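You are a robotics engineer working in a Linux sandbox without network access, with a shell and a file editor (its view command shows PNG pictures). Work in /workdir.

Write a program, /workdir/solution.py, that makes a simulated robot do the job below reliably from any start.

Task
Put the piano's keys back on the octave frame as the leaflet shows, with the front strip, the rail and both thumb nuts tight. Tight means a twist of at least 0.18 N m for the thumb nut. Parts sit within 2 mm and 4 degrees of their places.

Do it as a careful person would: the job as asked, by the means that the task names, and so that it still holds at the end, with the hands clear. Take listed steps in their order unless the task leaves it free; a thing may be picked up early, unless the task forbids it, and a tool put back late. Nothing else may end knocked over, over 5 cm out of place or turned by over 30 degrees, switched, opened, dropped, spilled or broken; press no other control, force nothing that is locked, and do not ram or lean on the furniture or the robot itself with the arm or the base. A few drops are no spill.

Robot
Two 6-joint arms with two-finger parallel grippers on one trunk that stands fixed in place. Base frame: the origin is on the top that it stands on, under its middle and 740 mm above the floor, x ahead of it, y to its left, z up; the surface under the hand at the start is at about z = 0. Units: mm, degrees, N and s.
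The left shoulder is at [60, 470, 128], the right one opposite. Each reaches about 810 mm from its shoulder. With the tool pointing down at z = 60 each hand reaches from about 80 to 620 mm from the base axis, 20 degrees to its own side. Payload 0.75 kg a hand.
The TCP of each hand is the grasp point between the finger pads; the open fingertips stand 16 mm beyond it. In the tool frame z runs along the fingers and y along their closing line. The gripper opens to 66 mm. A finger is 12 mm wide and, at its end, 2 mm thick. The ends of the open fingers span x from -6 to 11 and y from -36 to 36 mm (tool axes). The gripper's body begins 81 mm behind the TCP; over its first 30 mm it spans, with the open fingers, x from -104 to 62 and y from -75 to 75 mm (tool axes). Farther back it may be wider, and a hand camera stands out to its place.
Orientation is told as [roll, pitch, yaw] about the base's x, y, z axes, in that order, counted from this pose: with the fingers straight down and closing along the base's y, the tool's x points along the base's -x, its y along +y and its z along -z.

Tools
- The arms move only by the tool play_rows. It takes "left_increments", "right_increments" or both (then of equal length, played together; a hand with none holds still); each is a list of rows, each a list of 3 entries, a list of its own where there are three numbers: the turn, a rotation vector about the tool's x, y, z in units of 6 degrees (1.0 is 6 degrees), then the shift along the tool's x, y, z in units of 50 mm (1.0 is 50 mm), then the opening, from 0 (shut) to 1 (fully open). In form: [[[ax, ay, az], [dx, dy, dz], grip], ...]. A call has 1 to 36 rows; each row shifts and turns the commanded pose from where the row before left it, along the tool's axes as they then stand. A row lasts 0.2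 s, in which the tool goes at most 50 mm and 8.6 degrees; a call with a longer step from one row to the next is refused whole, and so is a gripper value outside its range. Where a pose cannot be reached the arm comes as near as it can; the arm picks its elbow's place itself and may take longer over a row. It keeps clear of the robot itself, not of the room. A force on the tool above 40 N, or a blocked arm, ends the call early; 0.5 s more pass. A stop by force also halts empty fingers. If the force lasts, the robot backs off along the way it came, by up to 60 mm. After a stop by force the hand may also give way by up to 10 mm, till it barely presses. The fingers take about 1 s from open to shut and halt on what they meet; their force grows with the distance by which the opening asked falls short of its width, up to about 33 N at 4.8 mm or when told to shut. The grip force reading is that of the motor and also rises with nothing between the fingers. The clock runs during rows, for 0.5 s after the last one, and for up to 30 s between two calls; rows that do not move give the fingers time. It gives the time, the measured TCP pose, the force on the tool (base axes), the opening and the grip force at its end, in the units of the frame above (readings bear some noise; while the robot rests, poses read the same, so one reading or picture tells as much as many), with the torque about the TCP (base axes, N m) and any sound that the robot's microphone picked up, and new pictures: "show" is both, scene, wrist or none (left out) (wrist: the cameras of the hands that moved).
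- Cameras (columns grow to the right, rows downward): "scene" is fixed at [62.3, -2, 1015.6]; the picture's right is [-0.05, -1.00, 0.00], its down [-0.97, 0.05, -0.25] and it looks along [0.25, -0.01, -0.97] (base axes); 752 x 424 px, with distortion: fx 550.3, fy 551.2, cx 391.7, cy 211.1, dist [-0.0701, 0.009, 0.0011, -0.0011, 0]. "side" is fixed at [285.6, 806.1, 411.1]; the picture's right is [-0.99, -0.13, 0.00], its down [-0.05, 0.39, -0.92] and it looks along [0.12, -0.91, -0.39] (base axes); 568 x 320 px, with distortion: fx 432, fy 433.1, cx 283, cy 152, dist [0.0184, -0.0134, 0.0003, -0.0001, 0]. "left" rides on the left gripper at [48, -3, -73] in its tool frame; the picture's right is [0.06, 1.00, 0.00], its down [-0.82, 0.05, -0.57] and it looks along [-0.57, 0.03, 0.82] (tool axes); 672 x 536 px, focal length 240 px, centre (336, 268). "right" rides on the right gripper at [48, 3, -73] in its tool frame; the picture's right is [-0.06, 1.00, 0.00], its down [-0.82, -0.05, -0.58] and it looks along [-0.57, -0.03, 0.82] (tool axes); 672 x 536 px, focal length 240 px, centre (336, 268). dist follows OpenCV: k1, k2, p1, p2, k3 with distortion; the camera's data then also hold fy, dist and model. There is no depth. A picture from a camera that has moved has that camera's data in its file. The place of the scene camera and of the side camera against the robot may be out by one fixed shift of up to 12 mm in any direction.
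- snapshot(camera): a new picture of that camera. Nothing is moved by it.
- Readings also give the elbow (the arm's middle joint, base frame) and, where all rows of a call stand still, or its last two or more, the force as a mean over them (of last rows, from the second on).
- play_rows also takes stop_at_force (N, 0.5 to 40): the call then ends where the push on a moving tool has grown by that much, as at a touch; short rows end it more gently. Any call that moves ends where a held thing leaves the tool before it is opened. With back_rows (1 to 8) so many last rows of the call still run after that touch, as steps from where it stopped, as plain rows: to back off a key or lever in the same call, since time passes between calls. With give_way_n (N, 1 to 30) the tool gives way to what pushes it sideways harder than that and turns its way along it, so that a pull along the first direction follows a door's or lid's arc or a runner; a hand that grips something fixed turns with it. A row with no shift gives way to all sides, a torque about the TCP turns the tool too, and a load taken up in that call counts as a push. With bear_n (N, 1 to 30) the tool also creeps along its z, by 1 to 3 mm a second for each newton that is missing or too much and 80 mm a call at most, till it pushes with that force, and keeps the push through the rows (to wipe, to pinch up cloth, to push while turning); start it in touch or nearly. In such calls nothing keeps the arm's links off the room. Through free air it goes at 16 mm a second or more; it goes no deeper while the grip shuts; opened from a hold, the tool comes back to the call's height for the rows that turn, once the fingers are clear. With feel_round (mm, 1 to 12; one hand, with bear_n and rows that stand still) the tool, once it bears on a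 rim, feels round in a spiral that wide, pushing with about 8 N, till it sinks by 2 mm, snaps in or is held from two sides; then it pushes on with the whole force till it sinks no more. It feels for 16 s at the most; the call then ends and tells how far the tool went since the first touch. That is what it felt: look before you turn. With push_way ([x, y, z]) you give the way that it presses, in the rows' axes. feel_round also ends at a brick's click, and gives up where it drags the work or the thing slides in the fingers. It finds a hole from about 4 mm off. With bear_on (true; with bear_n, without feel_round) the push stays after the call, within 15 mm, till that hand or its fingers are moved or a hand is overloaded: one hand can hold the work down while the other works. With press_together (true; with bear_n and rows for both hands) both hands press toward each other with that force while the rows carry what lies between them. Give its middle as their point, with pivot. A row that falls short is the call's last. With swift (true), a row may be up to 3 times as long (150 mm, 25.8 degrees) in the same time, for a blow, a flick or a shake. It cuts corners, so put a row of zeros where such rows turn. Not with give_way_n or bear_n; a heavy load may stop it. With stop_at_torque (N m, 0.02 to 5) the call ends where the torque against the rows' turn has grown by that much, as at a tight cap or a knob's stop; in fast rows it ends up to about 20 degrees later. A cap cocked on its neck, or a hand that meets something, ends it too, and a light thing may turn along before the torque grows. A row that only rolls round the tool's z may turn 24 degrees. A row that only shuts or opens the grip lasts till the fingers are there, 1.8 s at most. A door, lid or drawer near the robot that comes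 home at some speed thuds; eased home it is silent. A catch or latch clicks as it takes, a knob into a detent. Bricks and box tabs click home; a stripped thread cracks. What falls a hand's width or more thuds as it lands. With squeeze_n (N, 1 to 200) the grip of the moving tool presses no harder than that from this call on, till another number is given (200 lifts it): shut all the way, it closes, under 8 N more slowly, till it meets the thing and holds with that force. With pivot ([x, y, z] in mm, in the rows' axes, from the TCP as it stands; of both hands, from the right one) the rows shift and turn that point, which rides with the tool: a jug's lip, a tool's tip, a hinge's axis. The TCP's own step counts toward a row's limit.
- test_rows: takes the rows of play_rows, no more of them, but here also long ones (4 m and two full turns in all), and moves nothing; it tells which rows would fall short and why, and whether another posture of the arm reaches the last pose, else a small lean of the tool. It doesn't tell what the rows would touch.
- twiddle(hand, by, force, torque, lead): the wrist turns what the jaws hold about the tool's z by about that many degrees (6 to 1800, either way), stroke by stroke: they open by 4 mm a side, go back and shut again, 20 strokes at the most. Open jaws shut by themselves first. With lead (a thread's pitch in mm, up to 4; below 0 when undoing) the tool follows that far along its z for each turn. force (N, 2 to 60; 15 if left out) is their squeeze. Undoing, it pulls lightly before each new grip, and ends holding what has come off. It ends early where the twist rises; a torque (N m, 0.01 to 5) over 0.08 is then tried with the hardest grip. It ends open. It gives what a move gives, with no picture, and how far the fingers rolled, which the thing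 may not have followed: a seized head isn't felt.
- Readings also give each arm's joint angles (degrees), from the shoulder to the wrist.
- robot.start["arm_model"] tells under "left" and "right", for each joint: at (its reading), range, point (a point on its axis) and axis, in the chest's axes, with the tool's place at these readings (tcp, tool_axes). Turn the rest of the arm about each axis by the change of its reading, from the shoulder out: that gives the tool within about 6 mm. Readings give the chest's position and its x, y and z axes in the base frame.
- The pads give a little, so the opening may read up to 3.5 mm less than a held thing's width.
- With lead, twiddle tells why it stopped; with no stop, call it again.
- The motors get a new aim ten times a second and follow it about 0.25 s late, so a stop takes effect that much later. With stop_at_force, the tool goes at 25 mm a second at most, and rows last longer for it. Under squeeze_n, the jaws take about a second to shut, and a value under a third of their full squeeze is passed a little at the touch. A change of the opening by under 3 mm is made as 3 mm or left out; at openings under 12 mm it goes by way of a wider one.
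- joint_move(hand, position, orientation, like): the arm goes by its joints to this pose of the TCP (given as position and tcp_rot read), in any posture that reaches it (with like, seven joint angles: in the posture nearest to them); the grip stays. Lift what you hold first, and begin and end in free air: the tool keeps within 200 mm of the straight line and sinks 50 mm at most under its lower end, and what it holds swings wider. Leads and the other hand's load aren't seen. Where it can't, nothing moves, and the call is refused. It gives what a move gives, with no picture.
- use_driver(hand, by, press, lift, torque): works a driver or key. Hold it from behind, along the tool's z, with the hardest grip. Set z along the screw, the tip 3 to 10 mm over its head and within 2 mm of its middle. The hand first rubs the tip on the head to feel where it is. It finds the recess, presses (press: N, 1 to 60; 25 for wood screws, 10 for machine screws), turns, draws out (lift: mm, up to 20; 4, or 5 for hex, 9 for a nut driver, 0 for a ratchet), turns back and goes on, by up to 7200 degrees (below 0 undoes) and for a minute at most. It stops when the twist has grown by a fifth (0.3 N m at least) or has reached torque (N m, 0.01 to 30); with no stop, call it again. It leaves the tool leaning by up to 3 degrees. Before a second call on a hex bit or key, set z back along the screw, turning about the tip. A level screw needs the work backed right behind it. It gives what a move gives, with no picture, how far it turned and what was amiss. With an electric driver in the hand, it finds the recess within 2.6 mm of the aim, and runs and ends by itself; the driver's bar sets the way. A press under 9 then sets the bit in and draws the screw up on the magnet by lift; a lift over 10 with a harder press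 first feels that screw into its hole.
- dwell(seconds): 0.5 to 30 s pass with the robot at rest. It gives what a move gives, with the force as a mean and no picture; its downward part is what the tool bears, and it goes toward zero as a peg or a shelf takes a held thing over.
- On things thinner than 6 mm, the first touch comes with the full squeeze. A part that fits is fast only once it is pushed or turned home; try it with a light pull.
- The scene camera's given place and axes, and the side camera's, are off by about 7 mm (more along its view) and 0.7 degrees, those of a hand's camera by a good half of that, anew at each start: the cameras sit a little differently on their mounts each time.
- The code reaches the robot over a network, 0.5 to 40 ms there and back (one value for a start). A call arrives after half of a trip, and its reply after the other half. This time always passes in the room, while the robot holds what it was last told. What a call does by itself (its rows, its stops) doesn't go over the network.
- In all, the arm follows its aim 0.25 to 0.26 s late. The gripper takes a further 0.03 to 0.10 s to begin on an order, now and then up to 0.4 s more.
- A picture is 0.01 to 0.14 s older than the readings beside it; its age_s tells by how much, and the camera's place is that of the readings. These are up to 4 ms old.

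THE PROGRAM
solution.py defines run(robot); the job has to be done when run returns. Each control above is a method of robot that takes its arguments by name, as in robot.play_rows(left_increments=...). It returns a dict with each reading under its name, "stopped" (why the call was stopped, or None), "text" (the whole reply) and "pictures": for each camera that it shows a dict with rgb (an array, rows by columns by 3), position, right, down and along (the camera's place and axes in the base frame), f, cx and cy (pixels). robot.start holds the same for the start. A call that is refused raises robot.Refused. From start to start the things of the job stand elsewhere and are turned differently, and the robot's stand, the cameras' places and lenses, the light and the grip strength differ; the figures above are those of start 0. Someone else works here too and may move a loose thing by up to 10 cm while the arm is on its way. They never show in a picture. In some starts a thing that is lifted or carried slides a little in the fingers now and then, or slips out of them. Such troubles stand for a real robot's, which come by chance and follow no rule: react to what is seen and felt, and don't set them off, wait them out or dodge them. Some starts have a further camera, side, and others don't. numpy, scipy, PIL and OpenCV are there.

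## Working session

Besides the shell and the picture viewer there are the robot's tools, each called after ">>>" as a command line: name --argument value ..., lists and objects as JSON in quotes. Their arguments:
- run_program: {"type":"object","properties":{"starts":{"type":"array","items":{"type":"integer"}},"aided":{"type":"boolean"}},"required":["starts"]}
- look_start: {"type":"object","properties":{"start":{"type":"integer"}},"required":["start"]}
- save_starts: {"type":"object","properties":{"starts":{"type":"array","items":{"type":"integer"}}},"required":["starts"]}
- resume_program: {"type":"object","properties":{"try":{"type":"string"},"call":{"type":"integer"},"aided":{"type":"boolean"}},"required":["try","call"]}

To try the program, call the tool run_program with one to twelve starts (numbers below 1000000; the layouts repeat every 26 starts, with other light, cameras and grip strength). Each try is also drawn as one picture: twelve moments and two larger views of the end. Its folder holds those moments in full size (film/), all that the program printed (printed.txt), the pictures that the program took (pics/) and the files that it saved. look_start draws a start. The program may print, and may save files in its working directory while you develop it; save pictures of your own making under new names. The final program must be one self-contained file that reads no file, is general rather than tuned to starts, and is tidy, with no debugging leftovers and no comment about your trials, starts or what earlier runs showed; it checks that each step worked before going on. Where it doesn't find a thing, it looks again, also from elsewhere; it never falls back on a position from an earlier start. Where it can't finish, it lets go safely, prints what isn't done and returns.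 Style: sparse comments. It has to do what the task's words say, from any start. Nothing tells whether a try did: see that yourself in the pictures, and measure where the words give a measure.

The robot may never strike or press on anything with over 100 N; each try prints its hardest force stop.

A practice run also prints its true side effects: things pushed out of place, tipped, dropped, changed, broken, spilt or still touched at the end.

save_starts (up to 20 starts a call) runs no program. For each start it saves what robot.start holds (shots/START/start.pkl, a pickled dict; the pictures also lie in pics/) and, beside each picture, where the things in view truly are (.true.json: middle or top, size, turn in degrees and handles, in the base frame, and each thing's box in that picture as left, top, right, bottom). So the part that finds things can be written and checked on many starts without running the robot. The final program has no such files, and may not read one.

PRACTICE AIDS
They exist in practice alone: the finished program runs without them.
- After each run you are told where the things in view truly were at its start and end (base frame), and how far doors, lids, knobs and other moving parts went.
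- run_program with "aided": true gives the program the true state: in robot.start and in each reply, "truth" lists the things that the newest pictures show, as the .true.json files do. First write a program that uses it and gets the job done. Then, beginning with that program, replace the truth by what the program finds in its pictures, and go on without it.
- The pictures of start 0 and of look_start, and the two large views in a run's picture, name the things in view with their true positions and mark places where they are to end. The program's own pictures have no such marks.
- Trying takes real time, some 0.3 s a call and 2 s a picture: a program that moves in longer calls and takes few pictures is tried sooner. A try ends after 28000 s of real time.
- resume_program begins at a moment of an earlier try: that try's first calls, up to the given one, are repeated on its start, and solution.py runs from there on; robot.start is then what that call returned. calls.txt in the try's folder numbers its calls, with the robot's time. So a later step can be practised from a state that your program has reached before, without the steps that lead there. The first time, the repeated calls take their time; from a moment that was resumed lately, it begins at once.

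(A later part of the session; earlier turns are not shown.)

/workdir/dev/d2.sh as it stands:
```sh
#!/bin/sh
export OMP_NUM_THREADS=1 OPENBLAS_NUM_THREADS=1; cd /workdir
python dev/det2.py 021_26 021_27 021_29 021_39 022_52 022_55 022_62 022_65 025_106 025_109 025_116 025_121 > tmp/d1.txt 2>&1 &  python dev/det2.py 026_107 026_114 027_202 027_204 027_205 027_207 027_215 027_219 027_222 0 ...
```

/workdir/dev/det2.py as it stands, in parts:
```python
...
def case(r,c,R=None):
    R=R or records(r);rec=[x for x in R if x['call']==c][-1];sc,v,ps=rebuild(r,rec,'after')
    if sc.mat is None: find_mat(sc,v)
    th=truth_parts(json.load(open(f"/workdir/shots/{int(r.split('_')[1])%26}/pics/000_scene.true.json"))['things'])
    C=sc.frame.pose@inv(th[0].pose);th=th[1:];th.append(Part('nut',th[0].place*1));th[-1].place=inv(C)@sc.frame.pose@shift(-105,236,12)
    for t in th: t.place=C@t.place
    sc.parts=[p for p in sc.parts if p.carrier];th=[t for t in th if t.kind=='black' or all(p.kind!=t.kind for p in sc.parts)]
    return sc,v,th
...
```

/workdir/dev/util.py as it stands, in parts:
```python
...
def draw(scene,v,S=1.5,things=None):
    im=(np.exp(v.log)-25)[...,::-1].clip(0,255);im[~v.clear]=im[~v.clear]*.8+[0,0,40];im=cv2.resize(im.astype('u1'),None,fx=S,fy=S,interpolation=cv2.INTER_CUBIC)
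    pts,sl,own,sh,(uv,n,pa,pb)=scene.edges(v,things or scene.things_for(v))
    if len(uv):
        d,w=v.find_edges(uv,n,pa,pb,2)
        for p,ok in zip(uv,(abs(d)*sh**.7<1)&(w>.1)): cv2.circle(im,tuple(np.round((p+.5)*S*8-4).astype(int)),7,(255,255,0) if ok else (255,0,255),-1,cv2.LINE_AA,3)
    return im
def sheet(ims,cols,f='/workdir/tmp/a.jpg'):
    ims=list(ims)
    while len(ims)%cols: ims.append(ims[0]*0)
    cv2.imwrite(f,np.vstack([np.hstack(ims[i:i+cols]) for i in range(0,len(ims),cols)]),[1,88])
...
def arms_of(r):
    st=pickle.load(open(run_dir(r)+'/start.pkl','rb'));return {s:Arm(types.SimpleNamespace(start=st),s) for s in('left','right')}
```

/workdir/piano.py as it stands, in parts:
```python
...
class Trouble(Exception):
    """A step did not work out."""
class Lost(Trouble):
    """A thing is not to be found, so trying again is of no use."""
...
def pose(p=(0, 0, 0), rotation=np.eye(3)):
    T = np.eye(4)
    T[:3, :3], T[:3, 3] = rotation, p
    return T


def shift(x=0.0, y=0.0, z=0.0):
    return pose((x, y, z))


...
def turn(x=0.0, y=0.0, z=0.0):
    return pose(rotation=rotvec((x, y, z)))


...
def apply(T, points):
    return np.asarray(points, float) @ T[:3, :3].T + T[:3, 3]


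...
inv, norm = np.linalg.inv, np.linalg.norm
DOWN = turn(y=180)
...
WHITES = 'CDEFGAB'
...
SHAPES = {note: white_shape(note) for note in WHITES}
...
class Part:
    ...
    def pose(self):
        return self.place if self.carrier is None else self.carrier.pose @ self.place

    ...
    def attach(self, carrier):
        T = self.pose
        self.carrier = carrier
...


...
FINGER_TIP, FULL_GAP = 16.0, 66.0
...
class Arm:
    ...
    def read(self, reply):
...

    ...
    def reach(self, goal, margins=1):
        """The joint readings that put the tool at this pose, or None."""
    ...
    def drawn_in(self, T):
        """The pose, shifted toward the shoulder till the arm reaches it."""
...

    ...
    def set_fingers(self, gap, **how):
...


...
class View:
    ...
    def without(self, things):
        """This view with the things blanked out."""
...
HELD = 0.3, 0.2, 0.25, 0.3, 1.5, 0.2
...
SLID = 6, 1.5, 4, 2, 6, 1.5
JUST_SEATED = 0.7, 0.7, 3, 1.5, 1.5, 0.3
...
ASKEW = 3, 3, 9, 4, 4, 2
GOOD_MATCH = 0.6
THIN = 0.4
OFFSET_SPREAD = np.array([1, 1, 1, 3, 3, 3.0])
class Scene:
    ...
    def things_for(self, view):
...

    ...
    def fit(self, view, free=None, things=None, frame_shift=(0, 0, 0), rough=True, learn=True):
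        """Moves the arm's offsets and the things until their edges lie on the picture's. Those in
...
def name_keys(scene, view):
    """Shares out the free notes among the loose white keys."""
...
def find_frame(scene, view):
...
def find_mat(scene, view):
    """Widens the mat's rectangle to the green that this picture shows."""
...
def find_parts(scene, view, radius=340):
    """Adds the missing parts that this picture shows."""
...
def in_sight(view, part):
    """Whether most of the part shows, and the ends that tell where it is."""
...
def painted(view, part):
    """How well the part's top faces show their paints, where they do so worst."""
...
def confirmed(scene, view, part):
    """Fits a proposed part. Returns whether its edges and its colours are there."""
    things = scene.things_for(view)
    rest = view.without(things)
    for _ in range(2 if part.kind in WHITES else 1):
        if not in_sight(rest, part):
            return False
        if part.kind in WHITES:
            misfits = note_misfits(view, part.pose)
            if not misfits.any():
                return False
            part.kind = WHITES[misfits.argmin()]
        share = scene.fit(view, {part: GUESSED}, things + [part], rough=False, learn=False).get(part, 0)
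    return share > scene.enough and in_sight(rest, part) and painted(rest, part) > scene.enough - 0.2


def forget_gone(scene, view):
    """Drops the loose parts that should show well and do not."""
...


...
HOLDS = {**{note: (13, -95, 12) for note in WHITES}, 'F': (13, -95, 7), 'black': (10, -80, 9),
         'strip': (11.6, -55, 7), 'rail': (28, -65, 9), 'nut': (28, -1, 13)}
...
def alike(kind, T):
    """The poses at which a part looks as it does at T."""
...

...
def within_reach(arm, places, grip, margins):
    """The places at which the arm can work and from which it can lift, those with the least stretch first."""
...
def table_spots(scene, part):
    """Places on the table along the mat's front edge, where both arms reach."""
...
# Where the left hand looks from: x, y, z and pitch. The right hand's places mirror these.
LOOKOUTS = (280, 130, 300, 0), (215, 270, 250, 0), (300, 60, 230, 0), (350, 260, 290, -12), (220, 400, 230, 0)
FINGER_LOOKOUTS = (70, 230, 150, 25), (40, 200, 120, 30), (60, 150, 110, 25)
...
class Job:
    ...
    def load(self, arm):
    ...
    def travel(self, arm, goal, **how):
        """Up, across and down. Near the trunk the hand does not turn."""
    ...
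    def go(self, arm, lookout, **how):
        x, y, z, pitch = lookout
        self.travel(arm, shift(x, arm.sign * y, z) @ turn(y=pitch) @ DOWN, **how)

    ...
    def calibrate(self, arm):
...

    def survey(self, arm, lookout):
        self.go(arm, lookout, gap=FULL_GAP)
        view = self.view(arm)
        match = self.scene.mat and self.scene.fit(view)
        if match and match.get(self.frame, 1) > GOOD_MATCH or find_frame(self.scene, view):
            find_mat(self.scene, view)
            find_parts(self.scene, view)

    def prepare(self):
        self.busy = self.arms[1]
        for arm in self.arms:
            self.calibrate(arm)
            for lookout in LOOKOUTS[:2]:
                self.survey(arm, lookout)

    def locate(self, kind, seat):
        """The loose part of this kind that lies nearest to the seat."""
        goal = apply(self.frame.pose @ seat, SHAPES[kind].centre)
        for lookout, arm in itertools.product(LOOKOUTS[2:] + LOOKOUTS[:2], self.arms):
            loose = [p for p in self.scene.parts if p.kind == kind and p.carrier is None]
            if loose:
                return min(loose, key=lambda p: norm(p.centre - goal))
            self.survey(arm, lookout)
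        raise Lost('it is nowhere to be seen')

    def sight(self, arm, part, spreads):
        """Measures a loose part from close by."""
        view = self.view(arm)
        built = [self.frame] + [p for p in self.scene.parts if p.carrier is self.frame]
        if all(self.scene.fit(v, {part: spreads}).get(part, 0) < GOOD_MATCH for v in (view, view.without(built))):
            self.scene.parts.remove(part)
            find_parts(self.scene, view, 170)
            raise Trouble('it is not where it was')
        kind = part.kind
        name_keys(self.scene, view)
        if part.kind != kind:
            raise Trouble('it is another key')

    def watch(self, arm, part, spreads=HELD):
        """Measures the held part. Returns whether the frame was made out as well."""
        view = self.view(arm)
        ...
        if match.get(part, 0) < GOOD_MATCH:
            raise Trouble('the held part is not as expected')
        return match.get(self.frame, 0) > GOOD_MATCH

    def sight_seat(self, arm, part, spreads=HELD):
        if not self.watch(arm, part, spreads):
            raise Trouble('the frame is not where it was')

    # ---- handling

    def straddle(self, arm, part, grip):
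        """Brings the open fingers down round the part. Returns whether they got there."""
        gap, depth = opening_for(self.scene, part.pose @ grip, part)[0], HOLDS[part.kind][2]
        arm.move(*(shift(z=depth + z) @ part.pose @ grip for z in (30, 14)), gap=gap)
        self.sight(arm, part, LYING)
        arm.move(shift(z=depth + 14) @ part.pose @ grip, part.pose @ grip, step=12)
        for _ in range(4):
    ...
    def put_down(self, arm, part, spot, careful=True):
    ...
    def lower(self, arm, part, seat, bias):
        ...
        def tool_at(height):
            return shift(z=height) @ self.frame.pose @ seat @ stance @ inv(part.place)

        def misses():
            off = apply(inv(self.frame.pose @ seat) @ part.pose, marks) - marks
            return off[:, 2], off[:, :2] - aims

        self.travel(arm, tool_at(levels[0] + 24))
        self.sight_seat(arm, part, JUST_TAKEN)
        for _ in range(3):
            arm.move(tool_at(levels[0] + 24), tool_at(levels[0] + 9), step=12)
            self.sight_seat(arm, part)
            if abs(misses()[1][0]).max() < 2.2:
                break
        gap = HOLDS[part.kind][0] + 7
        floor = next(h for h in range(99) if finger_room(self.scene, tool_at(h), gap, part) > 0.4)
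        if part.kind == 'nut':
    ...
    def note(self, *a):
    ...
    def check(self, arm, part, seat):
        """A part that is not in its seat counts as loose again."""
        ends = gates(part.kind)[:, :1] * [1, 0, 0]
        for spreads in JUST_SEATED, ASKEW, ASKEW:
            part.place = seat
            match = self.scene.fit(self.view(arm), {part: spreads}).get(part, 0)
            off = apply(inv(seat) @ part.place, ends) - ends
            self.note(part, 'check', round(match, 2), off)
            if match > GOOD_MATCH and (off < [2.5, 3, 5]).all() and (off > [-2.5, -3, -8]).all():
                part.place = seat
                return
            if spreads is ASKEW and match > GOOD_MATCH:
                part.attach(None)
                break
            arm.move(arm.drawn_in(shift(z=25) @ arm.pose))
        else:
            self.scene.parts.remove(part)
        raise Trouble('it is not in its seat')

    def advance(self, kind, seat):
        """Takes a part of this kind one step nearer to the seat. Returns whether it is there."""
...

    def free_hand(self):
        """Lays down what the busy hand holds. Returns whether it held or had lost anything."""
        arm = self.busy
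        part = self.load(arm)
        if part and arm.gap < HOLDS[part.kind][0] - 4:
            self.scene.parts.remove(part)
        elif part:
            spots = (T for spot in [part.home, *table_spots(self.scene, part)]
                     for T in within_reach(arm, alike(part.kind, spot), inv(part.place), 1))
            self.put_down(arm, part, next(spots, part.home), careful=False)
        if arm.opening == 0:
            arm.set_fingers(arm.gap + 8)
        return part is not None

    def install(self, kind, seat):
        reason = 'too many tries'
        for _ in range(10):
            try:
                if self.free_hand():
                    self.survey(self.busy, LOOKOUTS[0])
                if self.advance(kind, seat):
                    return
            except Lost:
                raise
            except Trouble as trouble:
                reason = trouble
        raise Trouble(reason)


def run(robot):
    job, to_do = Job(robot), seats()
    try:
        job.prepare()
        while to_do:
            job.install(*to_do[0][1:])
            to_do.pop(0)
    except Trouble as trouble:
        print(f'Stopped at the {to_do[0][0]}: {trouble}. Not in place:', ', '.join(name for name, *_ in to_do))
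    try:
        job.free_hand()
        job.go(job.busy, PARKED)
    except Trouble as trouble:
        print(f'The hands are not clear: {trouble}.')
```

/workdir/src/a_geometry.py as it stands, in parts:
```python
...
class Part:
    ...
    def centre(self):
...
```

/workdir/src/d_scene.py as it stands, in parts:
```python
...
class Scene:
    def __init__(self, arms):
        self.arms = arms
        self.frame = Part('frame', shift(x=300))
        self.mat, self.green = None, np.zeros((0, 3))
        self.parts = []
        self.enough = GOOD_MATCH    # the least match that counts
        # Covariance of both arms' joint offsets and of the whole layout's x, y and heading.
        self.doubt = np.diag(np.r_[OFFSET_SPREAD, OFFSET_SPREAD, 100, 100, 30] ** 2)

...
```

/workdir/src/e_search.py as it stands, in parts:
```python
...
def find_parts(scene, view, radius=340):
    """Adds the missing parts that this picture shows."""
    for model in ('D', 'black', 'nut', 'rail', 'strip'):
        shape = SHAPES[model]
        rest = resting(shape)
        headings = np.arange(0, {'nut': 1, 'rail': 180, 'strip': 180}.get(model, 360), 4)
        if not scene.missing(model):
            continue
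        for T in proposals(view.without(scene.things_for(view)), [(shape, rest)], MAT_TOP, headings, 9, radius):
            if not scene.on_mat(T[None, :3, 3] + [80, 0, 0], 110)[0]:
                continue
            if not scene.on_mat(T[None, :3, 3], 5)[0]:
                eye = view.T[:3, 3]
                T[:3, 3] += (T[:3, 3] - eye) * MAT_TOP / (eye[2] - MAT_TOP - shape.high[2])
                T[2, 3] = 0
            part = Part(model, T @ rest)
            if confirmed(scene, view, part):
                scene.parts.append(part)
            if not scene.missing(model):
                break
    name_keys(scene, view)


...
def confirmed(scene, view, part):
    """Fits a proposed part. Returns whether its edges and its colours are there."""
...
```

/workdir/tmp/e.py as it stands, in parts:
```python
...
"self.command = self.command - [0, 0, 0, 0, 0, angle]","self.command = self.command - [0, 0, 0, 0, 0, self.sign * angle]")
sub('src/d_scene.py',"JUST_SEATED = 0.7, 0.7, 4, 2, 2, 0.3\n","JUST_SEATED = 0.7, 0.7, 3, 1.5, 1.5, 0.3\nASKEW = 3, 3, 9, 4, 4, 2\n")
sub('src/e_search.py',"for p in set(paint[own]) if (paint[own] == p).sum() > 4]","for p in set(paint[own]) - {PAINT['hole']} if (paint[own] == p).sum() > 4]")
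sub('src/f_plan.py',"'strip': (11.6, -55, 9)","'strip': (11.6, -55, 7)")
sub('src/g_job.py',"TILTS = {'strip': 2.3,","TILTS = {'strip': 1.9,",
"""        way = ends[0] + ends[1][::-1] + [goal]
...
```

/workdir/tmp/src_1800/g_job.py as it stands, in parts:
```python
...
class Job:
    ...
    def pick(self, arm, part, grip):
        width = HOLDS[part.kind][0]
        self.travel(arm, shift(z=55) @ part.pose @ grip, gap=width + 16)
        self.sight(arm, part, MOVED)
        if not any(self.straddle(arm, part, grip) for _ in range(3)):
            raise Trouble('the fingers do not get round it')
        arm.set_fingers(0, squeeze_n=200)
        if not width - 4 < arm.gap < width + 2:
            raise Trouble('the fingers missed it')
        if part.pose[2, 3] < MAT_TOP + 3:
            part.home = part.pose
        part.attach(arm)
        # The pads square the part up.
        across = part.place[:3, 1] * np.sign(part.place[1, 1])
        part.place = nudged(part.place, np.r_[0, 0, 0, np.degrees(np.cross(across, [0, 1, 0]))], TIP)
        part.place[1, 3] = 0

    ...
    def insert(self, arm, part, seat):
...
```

View /workdir/tmp/a.jpg

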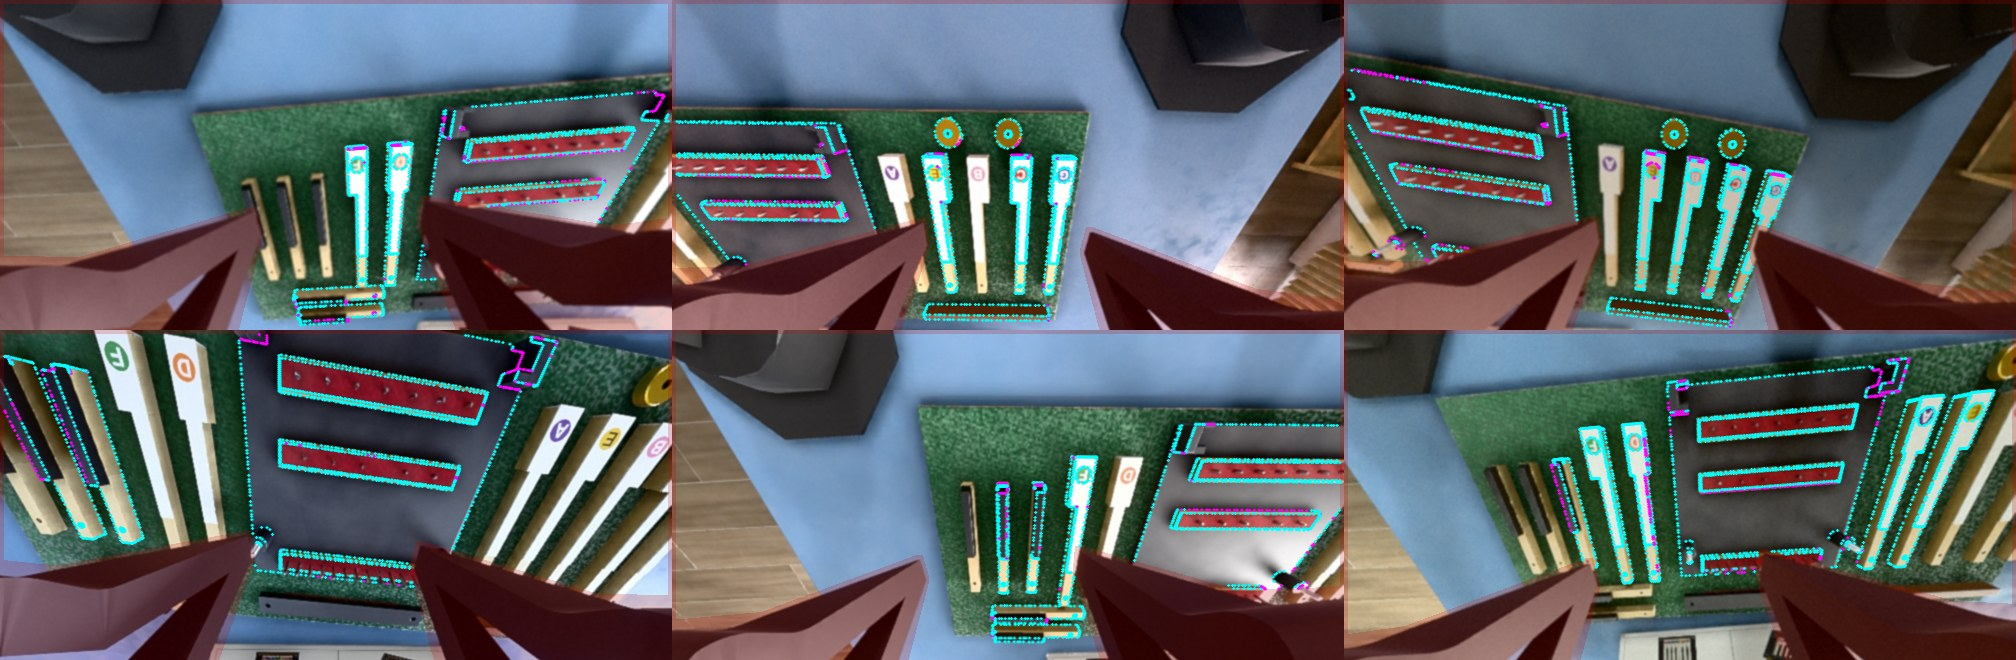

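```bash
cd /workdir && python - <<'E'
p='src/e_search.py';s=open(p).read()
s=s.replace("""    return share > scene.enough and in_sight(rest, part) and painted(rest, part) > scene.enough - 0.2
""","""    shares = share, painted(rest, part)
    return in_sight(rest, part) and min(shares) > scene.enough - 0.2 and np.mean(shares) > scene.enough + 0.03
""")
open(p,'w').write(s)
p='src/g_job.py';s=open(p).read()
s=s.replace("LOOKOUTS = (280, 130, 300, 0), (215, 270, 250, 0), (300, 60, 230, 0), (350, 260, 290, -12), (220, 400, 230, 0)",
"""LOOKOUTS = ((280, 130, 300, 0), (215, 270, 250, 0), (360, 260, 280, -14),
            (370, 110, 250, -18), (240, 60, 230, 0), (280, 380, 230, 0))""")
s=s.replace("self.travel(arm, shift(x, arm.sign * y, z) @ turn(y=pitch) @ DOWN, **how)","self.travel(arm, arm.drawn_in(shift(x, arm.sign * y, z) @ turn(y=pitch) @ DOWN), **how)")
old=s[s.index("    def survey(self"):s.index("    # ---- handling")]
new='''    def survey(self, arm, lookout):
        self.go(arm, lookout, gap=FULL_GAP)
        view = self.view(arm)
        match = self.scene.mat and self.scene.fit(view)
        if match and match.get(self.frame, 1) > self.scene.enough or find_frame(self.scene, view):
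            find_mat(self.scene, view)
            forget_gone(self.scene, view)
            find_parts(self.scene, view)

    def prepare(self):
        self.busy = self.arms[1]
        for arm in self.arms:
            self.calibrate(arm)
            for lookout in LOOKOUTS[:3]:
                self.survey(arm, lookout)

    def search_places(self):
        """Arms and lookouts: over where the busy hand is, then all round, then afresh from elsewhere."""
        x, y = self.busy.pose[:2, 3]
        yield self.busy, (max(x - 30, 180), self.busy.sign * y, 240, -8)
        for aside in 0, 35, -35:
            for (x, y, z, pitch), arm in itertools.product(LOOKOUTS[3:] + LOOKOUTS[:3], self.arms):
                yield arm, (x + aside, y + aside, z - abs(aside), pitch)
            self.scene.parts = [p for p in self.scene.parts if p.carrier]
            self.scene.enough = max(self.scene.enough - 0.08, POOR_MATCH)

    def locate(self, kind, seat):
        """The loose part of this kind that lies nearest to the seat."""
        goal = apply(self.frame.pose @ seat, SHAPES[kind].centre)
        places = self.search_places()
        while not (loose := [p for p in self.scene.parts if p.kind == kind and p.carrier is None]):
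            place = next(places, None)
            if place is None:
                raise Lost('it is nowhere to be seen')
            self.survey(*place)
        return min(loose, key=lambda p: norm(p.centre - goal))

    def sight(self, arm, part, spreads):
        """Measures a loose part from close by."""
        view, scene = self.view(arm), self.scene
        alone = view.without([thing for thing in scene.things_for(view) if thing is not part])
        if all(scene.fit(v, {part: spreads}).get(part, 0) < scene.enough for v in (view, alone)):
            scene.parts.remove(part)
            find_parts(scene, view, 170)
            raise Trouble('it is not where it was')
        kind = part.kind
        name_keys(scene, view)
        if part.kind != kind:
            raise Trouble('it is another key')

    def watch(self, arm, part, spreads=HELD, with_frame=True):
        """Measures the held part. A poorer match will do while it is followed step by step."""
        view, scene = self.view(arm), self.scene
        match = scene.fit(view, {part: spreads}, rough=spreads is not HELD)
        held, frame, place = match.get(part, 0), match.get(self.frame, 0), part.place
        if held < 0.7 or frame < scene.enough:
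            match = scene.fit(view, {part: SLID})
            if match.get(part, 0) < held + 0.05:
                part.place = place
            held, frame = max(held, match.get(part, 0)), max(frame, match.get(self.frame, 0))
        least = scene.enough - 0.15 * (spreads is HELD)
        if held < least:
            raise Trouble('the held part is not as expected')
        if with_frame and frame < least:
            raise Trouble('the frame is not where it was')

'''
s=s.replace(old,new)
s=s.replace("                self.watch(arm, part, spreads)\n","                self.watch(arm, part, spreads, with_frame=False)\n").replace("self.sight_seat(","self.watch(")
old=s[s.index("        for spreads in JUST_SEATED, ASKEW, ASKEW:"):s.index("                part.attach(None)\n")]
new='''        enough = self.scene.enough
        for spreads, least in (JUST_SEATED, enough), (ASKEW, enough), (ASKEW, enough), (JUST_SEATED, POOR_MATCH):
            part.place = seat
            match = self.scene.fit(self.view(arm), {part: spreads}).get(part, 0)
            off = apply(inv(seat) @ part.place, ends) - ends
            self.note(part, 'check', round(match, 2), off)
            if match > least and (off < [2.5, 3, 5]).all() and (off > [-2.5, -3, -8]).all():
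                part.place = seat
                return
            if spreads is ASKEW and match > least:
'''
s=s.replace(old,new)
old=s[s.index("    def free_hand(self):"):s.index("def run(robot):")]
new='''    def free_hand(self):
        """Lays down what the busy hand holds, and forgets what it has lost. Returns whether it laid anything down."""
        arm = self.busy
        part = self.load(arm)
        holds = part and arm.gap > HOLDS[part.kind][0] - 4
        if holds:
            spots = (T for spot in [part.home, *table_spots(self.scene, part)]
                     for T in within_reach(arm, alike(part.kind, spot), inv(part.place), 1))
            self.put_down(arm, part, next(spots, part.home), careful=False)
        elif part:
            self.scene.parts.remove(part)
        if arm.opening == 0:
            arm.set_fingers(arm.gap + 8)
        return holds

    def install(self, kind, seat):
        reason = 'too many tries'
        for attempt in range(12):
            self.scene.enough = np.clip(GOOD_MATCH - 0.05 * (attempt - 2), POOR_MATCH, GOOD_MATCH)
            try:
                if self.free_hand():
                    self.survey(self.busy, LOOKOUTS[0])
                if self.advance(kind, seat):
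                    return
            except Lost:
                raise
            except Trouble as trouble:
                reason = trouble
        raise Trouble(reason)


'''
s=s.replace(old,new)
open(p,'w').write(s)
p='src/d_scene.py';s=open(p).read()
s=s.replace("GOOD_MATCH = 0.6\n","GOOD_MATCH, POOR_MATCH = 0.6, 0.44\n")
open(p,'w').write(s)
E
./build.sh; grep -n "GOOD_MATCH" piano.py; dev/d2.sh; sed -n 1,200p dev/fake.py | head -70
```

```text
640:GOOD_MATCH, POOR_MATCH = 0.6, 0.44
651:        self.enough = GOOD_MATCH    # the least match that counts
1404:            self.scene.enough = np.clip(GOOD_MATCH - 0.05 * (attempt - 2), POOR_MATCH, GOOD_MATCH)
021_26 5: -B11; 7: C=D B=C;
021_27 5: nut~13; 7: nut~16; 12: -b1;
021_29 12: -b3 -b6;
021_39 12: -b6;
022_52 5: C=F B=C;
022_62 5: b~9 b~10;
022_65 7: -A9; 12: -b6; 14: b~10;
025_106 5: B=C;
b/miss 5 b/off 3 b/ok 95 nut/off 2 nut/ok 48 strip/ok 9 white/miss 2 white/name 5 white/ok 169 time 4.4
026_107 12: -b1; 23: FALSE rail [523 280];
026_114 5: -rail13; 17: -rail13;
027_215 12: -b6;
027_219 12: -b3 nut~15;
027_222 12: -b1;
b/miss 4 b/ok 112 nut/off 1 nut/ok 50 rail/false 1 rail/miss 2 rail/ok 2 strip/ok 11 white/ok 157 time 4.3
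"""offline stand-in robot for smoke tests: python dev/fake.py START [maxcalls] [fault=call ...]"""
from util import *
import shutil,importlib.util
class Refused(Exception): pass
class Done(BaseException): pass
RGB=np.array(list(PAINTS.values()))[:,:3]
class Fake:
    Refused=Refused
    def __init__(s,sid,faults={},limit=9999):
        sid%=26;s.start=pickle.load(open(f'/workdir/shots/{sid}/start.pkl','rb'));s.faults=faults;s.n=0;s.limit=limit
        s.arms={k:Arm(s,k) for k in('left','right')};sc=s.sc=Scene(list(s.arms.values()))
        th=truth_parts(json.load(open(f'/workdir/shots/{sid}/pics/000_scene.true.json'))['things']);F=sc.frame.place=th[0].pose;sc.parts=th[1:]
        for y in(300,235):
            if sc.missing('nut') and not any(p.kind=='nut' and abs((inv(F)@p.pose)[1,3]-y)<25 for p in sc.parts): sc.parts.append(Part('nut',F@shift(-107,y,12)))
        for p in sc.parts:
            if p.kind=='rail': p.place[2,3]=12
        sc.mat=F@shift(38),np.array([165,388]);s.cmd={k:a.pose for k,a in s.arms.items()}
    def reply(s,**k):
        o=dict(stopped=None,text='',t=s.n,pictures={});s.n+=1
        if s.n>s.limit: raise Done
        for n,a in s.arms.items():
            T=a.pose;o[n+'_position']=list(T[:3,3]);o[n+'_tcp_rot']=list(Rotation.from_matrix((T@DOWN)[:3,:3]).as_euler('xyz',degrees=True))
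            o[n+'_joint angles']=list(np.insert(a.q,2,0));o[n+'_finger_gap']=a.gap;o[n+'_force']=o[n+'_torque']=[0,0,0];o[n+'_gripper_force']=0
        return {**o,**k}
    def held(s,a): return next((p for p in s.sc.parts if p.carrier is a),None)
    def drop(s,p,roll=0):
        p.attach(None);F=s.sc.frame
        for _,k,seat in seats():
            for T in alike(k,seat):
                d=inv(F.pose@T)@p.pose
                if k==p.kind and norm(d[:2,3])<2.5 and d[2,3]<20 and (k=='nut' or norm(angles(d))<3):
                    p.carrier=F;p.place=shift(z=max(d[2,3],0)*(k=='nut'))@T;return
        c=p.centre;p.place=shift(c[0],c[1],12*s.sc.on_mat(c[None])[0])@turn(z=heading(p.pose))@resting(p.shape,roll)
    def fingers(s,a,g):
        p=s.held(a);w=lambda p:HOLDS[p.kind][0]-1
        if p and g>w(p): s.drop(p);p=None
        if not p and g<a.gap:
            pts=apply(a.pose,[(4,y,14) for y in np.linspace(-a.gap/2,a.gap/2,15)])
            p=next((p for p in s.sc.parts if g<w(p) and p.shape.distance(apply(inv(p.pose),pts))==0),None)
            if p: p.attach(a);p.place[1,3]=0
        a.gap=max(g,w(p)) if p else g
    def play_rows(s,left_increments=None,right_increments=None,**k):
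        n='left' if left_increments else 'right';a=s.arms[n];rows=left_increments or right_increments
        assert 1<=len(rows)<=36;json.dumps(rows);json.dumps(k)
        for r,d,g in rows:
            assert norm(d)<=1.001 and 0<=g<=1 and (norm(r)*6<=8.6 or norm(r[:2])<1e-6 and abs(r[2])<=4),(r,d,g)
            s.cmd[n]=s.cmd[n]@pose(np.array(d)*50,rotvec(np.array(r)*6));a.q=a.inverse(s.cmd[n],a.q)
        s.fingers(a,g*66);p=s.held(a)
        if 'stop_at_torque' in k and p:
            h=(inv(s.sc.frame.pose)@p.pose)[2,3]-RAIL_TOP;d=min(h,sum(r[0][2] for r in rows)/60);p.place=shift(z=d)@p.place
            if d==h: return s.reply(stopped='the torque grew')
        for f,c in list(s.faults.items()):
            if s.n>=c:
                p=s.held(a);loose=[p for p in s.sc.parts if p.carrier is None]
                if f[:4] in('drop','side'):
                    if not p: continue
                    s.drop(p,90*(f[:4]=='side'));a.gap=0
                elif f=='slide':
                    if not p: continue
                    p.place=turn(y=6)@shift(3,0,3)@p.place
                elif f=='frame': s.sc.frame.place=shift(-20,-12)@s.sc.frame.place@turn(z=4)
                elif f=='move':
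                    p=min(loose,key=lambda p:norm(p.centre-a.pose[:3,3]));p.place=shift(-70,15)@p.place
                elif f=='stop': del s.faults[f];return s.reply(stopped='force')
                print('fault',f,s.n);del s.faults[f]
        return s.reply()
    def twiddle(s,hand,by,lead=0,**k):
        a=s.arms[hand];s.fingers(a,0);p=s.held(a);h=(inv(s.sc.frame.pose)@p.pose)[2,3]-69;d=min(h,by/360)
        s.cmd[hand]=s.cmd[hand]@shift(z=d);a.q=a.inverse(s.cmd[hand],a.q);s.fingers(a,35)
        return s.reply(stopped='the twist rose' if d==h else None)
```

```bash
cd /workdir && cat > dev/det4.py <<'E'
"""det4.py run:call ...: prints accepted candidates' scores"""
from det2 import *
c0=piano.confirmed;ims=[]
def conf(scene,view,part):
    fit=scene.fit;L=[];scene.fit=lambda *a,**kw:(L.append(fit(*a,**kw)),L[-1])[1];ok=c0(scene,view,part);del scene.fit
    if L and part.kind in('rail','strip'): print('  ',part.kind,ok,part.centre.round(),round(L[-1].get(part,0),2),round(painted(view.without(scene.things_for(view)),part),2))
    return ok
piano.confirmed=conf
for a in sys.argv[1:]:
    r,c=a.split(':');sc,v,th=case(r,int(c));print(a);find_parts(sc,v);ims.append(draw(sc,v,1.4)[:450])
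sheet(ims,2)
E
python dev/det4.py 026_107:23 026_114:5 027_205:120 027_205:123
```

```text
026_107:23
   rail False [523.00  34.00   7.00] 0.13 0.76
   rail True [523.00 280.00   7.00] 0.49 0.8
   strip True [477.00 292.00  25.00] 0.98 0.49
026_114:5
027_205:120
   rail True [470.00 -13.00  19.00] 0.96 0.98
   strip True [475.00 251.00  25.00] 0.99 1.0
027_205:123
   rail True [471.00 -14.00  19.00] 0.97 0.96
```

View /workdir/tmp/a.jpg

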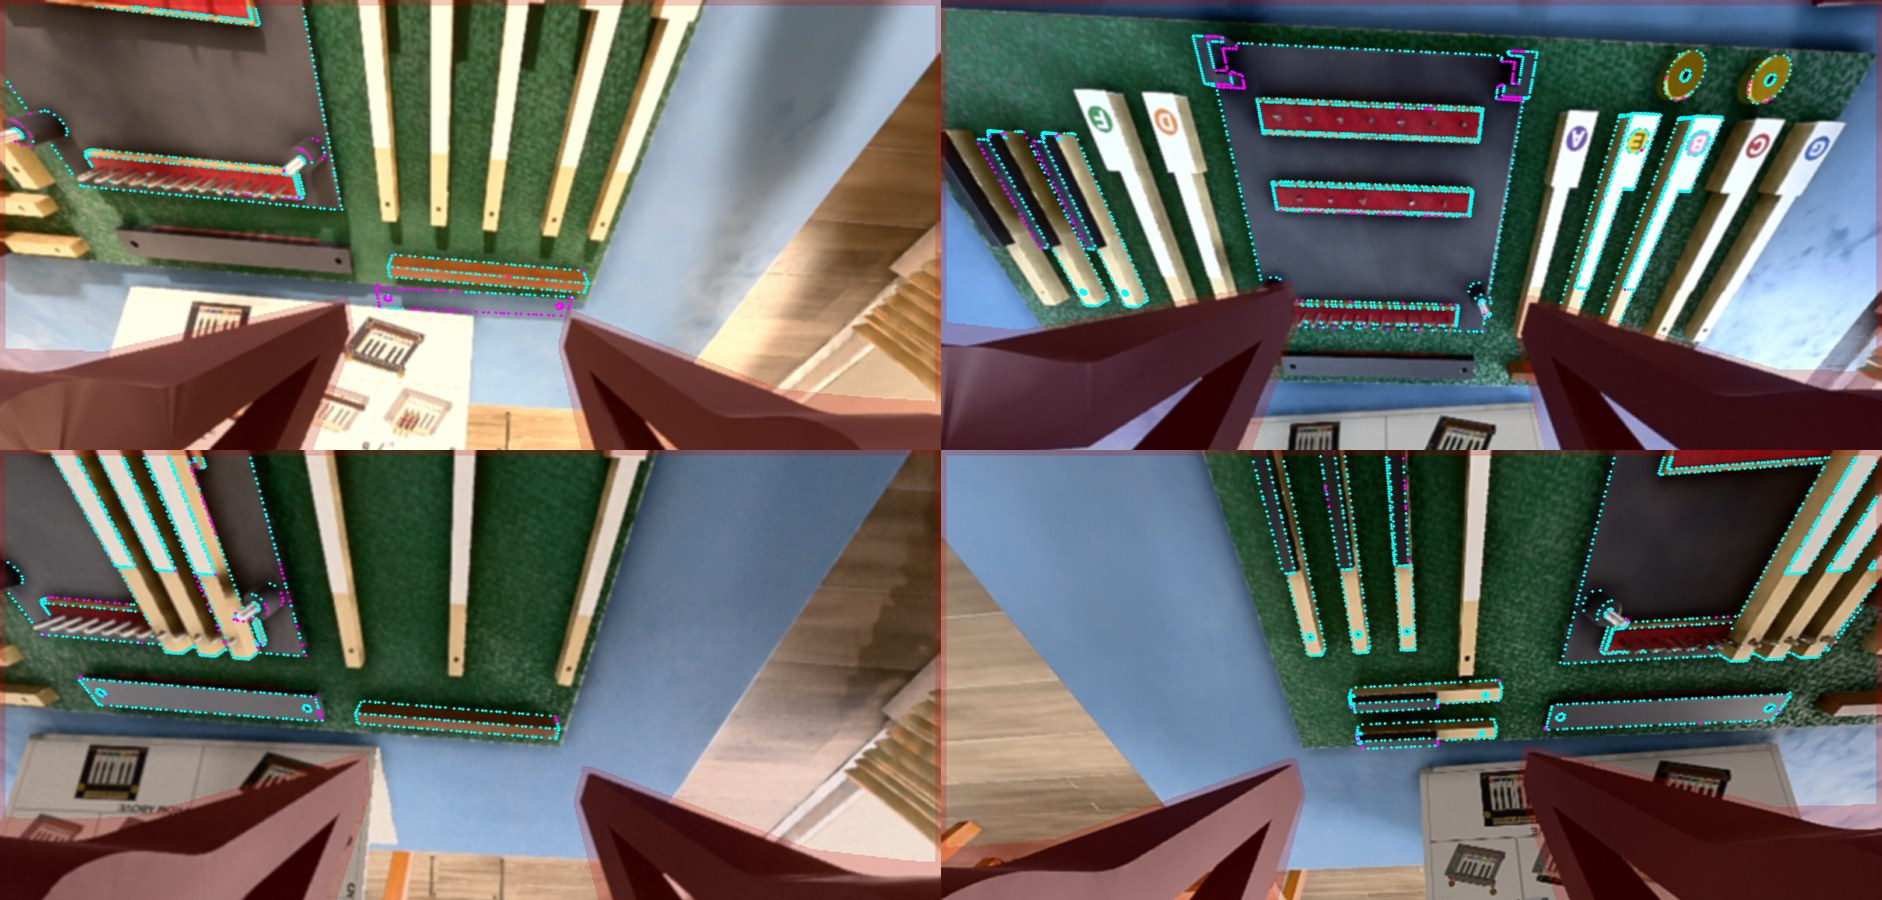

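```bash
cd /workdir && python - <<'E'
p='src/e_search.py';s=open(p).read()
s=s.replace("""    shares = share, painted(rest, part)
    return in_sight(rest, part) and min(shares) > scene.enough - 0.2 and np.mean(shares) > scene.enough + 0.03
""","""    colours = painted(rest, part)
    if part.kind in (*WHITES, 'black'):
        share = max(share, min(share + 0.2, (share + colours) / 2 - 0.03))
    return in_sight(rest, part) and share > scene.enough and colours > scene.enough - 0.2
""")
s=s.replace("""            if confirmed(scene, view, part):
""","""            if confirmed(scene, view, part) and all(norm(part.centre - spot) > 15 for spot in scene.empty_spots):
""")
open(p,'w').write(s)
p='src/d_scene.py';s=open(p).read()
s=s.replace("        self.parts = []\n","        self.parts = []\n        self.empty_spots = []       # where the fingers shut on nothing\n")
open(p,'w').write(s)
p='src/g_job.py';s=open(p).read()
s=s.replace("""        if not width - 4 < arm.gap < width + 2:
""","""        if not width - 4 < arm.gap < width + 2:
            self.scene.parts.remove(part)
            self.scene.empty_spots += [part.centre] * (arm.gap < 3)
""")
s=s.replace("            self.scene.parts = [p for p in self.scene.parts if p.carrier]\n","            self.scene.parts, self.scene.empty_spots = [p for p in self.scene.parts if p.carrier], []\n")
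open(p,'w').write(s)
E
./build.sh; python dev/det4.py 026_107:23 026_107:26 026_107:29; export OMP_NUM_THREADS=1; (timeout 500 python dev/fake.py 3 260 drop=60 move=110 frame=150 stop=200 2>&1 | tail -8 | cut -c1-400) 
```

```text
026_107:23
   rail False [523.00  34.00   7.00] 0.13 0.76
   rail False [523.00 280.00   7.00] 0.49 0.8
   rail False [525.00 202.00   7.00] 0.08 0.8
   rail False [525.00 135.00   7.00] 0.09 0.77
   rail True [475.00  28.00  19.00] 0.97 0.55
   strip True [477.00 292.00  25.00] 0.98 0.49
026_107:26
   rail True [475.00  20.00  19.00] 0.62 0.57
026_107:29
   rail True [477.00  25.00  19.00] 0.8 0.66
fault drop 66
fault move 111
fault frame 150
ssssss|C pLc|D pdp<67:the fingers missed it>sssssssssssssssssssssssssssspL<159:the frame is not where it was>dspLc|E pL<201:the left arm stopped: force>dspLc|F pLc (cut)
seated 4 calls 261
```

```bash
cd /workdir && python - <<'E'
p='src/e_search.py';s=open(p).read()
s=s.replace("all(norm(part.centre - spot) > 15 for spot in scene.empty_spots)","sum(norm(part.centre - spot) < 15 for spot in scene.empty_spots) < 2")
open(p,'w').write(s)
p='src/g_job.py';s=open(p).read()
s=s.replace("(240, 60, 230, 0)","(195, 80, 240, 0)").replace("(x + aside, y + aside, z - abs(aside), pitch)","(x - aside, y + aside, z - abs(aside), pitch)")
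s=s.replace("yield self.busy, (max(x - 30, 180), self.busy.sign * y, 240, -8)","yield self.busy, (max(x - 20, 180), self.busy.sign * y, 240, np.clip(10 - x / 20, -12, 0))")
open(p,'w').write(s)
E
./build.sh; export OMP_NUM_THREADS=1; (timeout 500 python dev/fake.py 3 200 drop=66 move=110 2>&1 | tail -4 | cut -c1-400 ) & python - <<'E'
import sys;sys.path.insert(0,'dev')
from util import *
for r in '027_202','027_219','027_226':
    A=arms_of(r)
    for a in A.values():
        print([int(norm(a.drawn_in(T)[:3,3]-T[:3,3])) if a.reach(a.drawn_in(T)) is not None else -1 for s in(0,35,-35) for x,y,z,p in LOOKOUTS for T in [shift(x-s,a.sign*(y+s),z-abs(s))@turn(y=p)@DOWN]])
E
wait
```

```text
[0, 0, 0, 0, 0, 0, 0, 0, 0, 0, 0, 0, 0, 0, 0, 0, 0, 0]
[0, 0, 0, 0, 0, 0, 0, 0, 0, 0, 0, 0, 0, 0, 0, 0, 0, 0]
[0, 0, 0, 0, 0, 0, 0, 0, 0, 0, 0, 0, 0, 0, 0, 0, 0, 0]
[0, 0, 0, 0, 0, 0, 0, 0, 0, 0, 0, 0, 0, 0, 0, 0, 0, 0]
[0, 0, 0, 0, 0, 0, 0, 0, 0, 0, 0, 0, 0, 0, 0, 0, 0, 0]
[0, 0, 0, 0, 0, 0, 0, 0, 0, 0, 0, 0, 0, 0, 0, 0, 0, 0]
fault drop 66
fault move 110
ssssss|C pLc|D pdp<67:the fingers missed it>spLc|E pLc|F pLc|G pLc|A p<180:it is not where it was>sssspL (cut)
seated 5 calls 201
```

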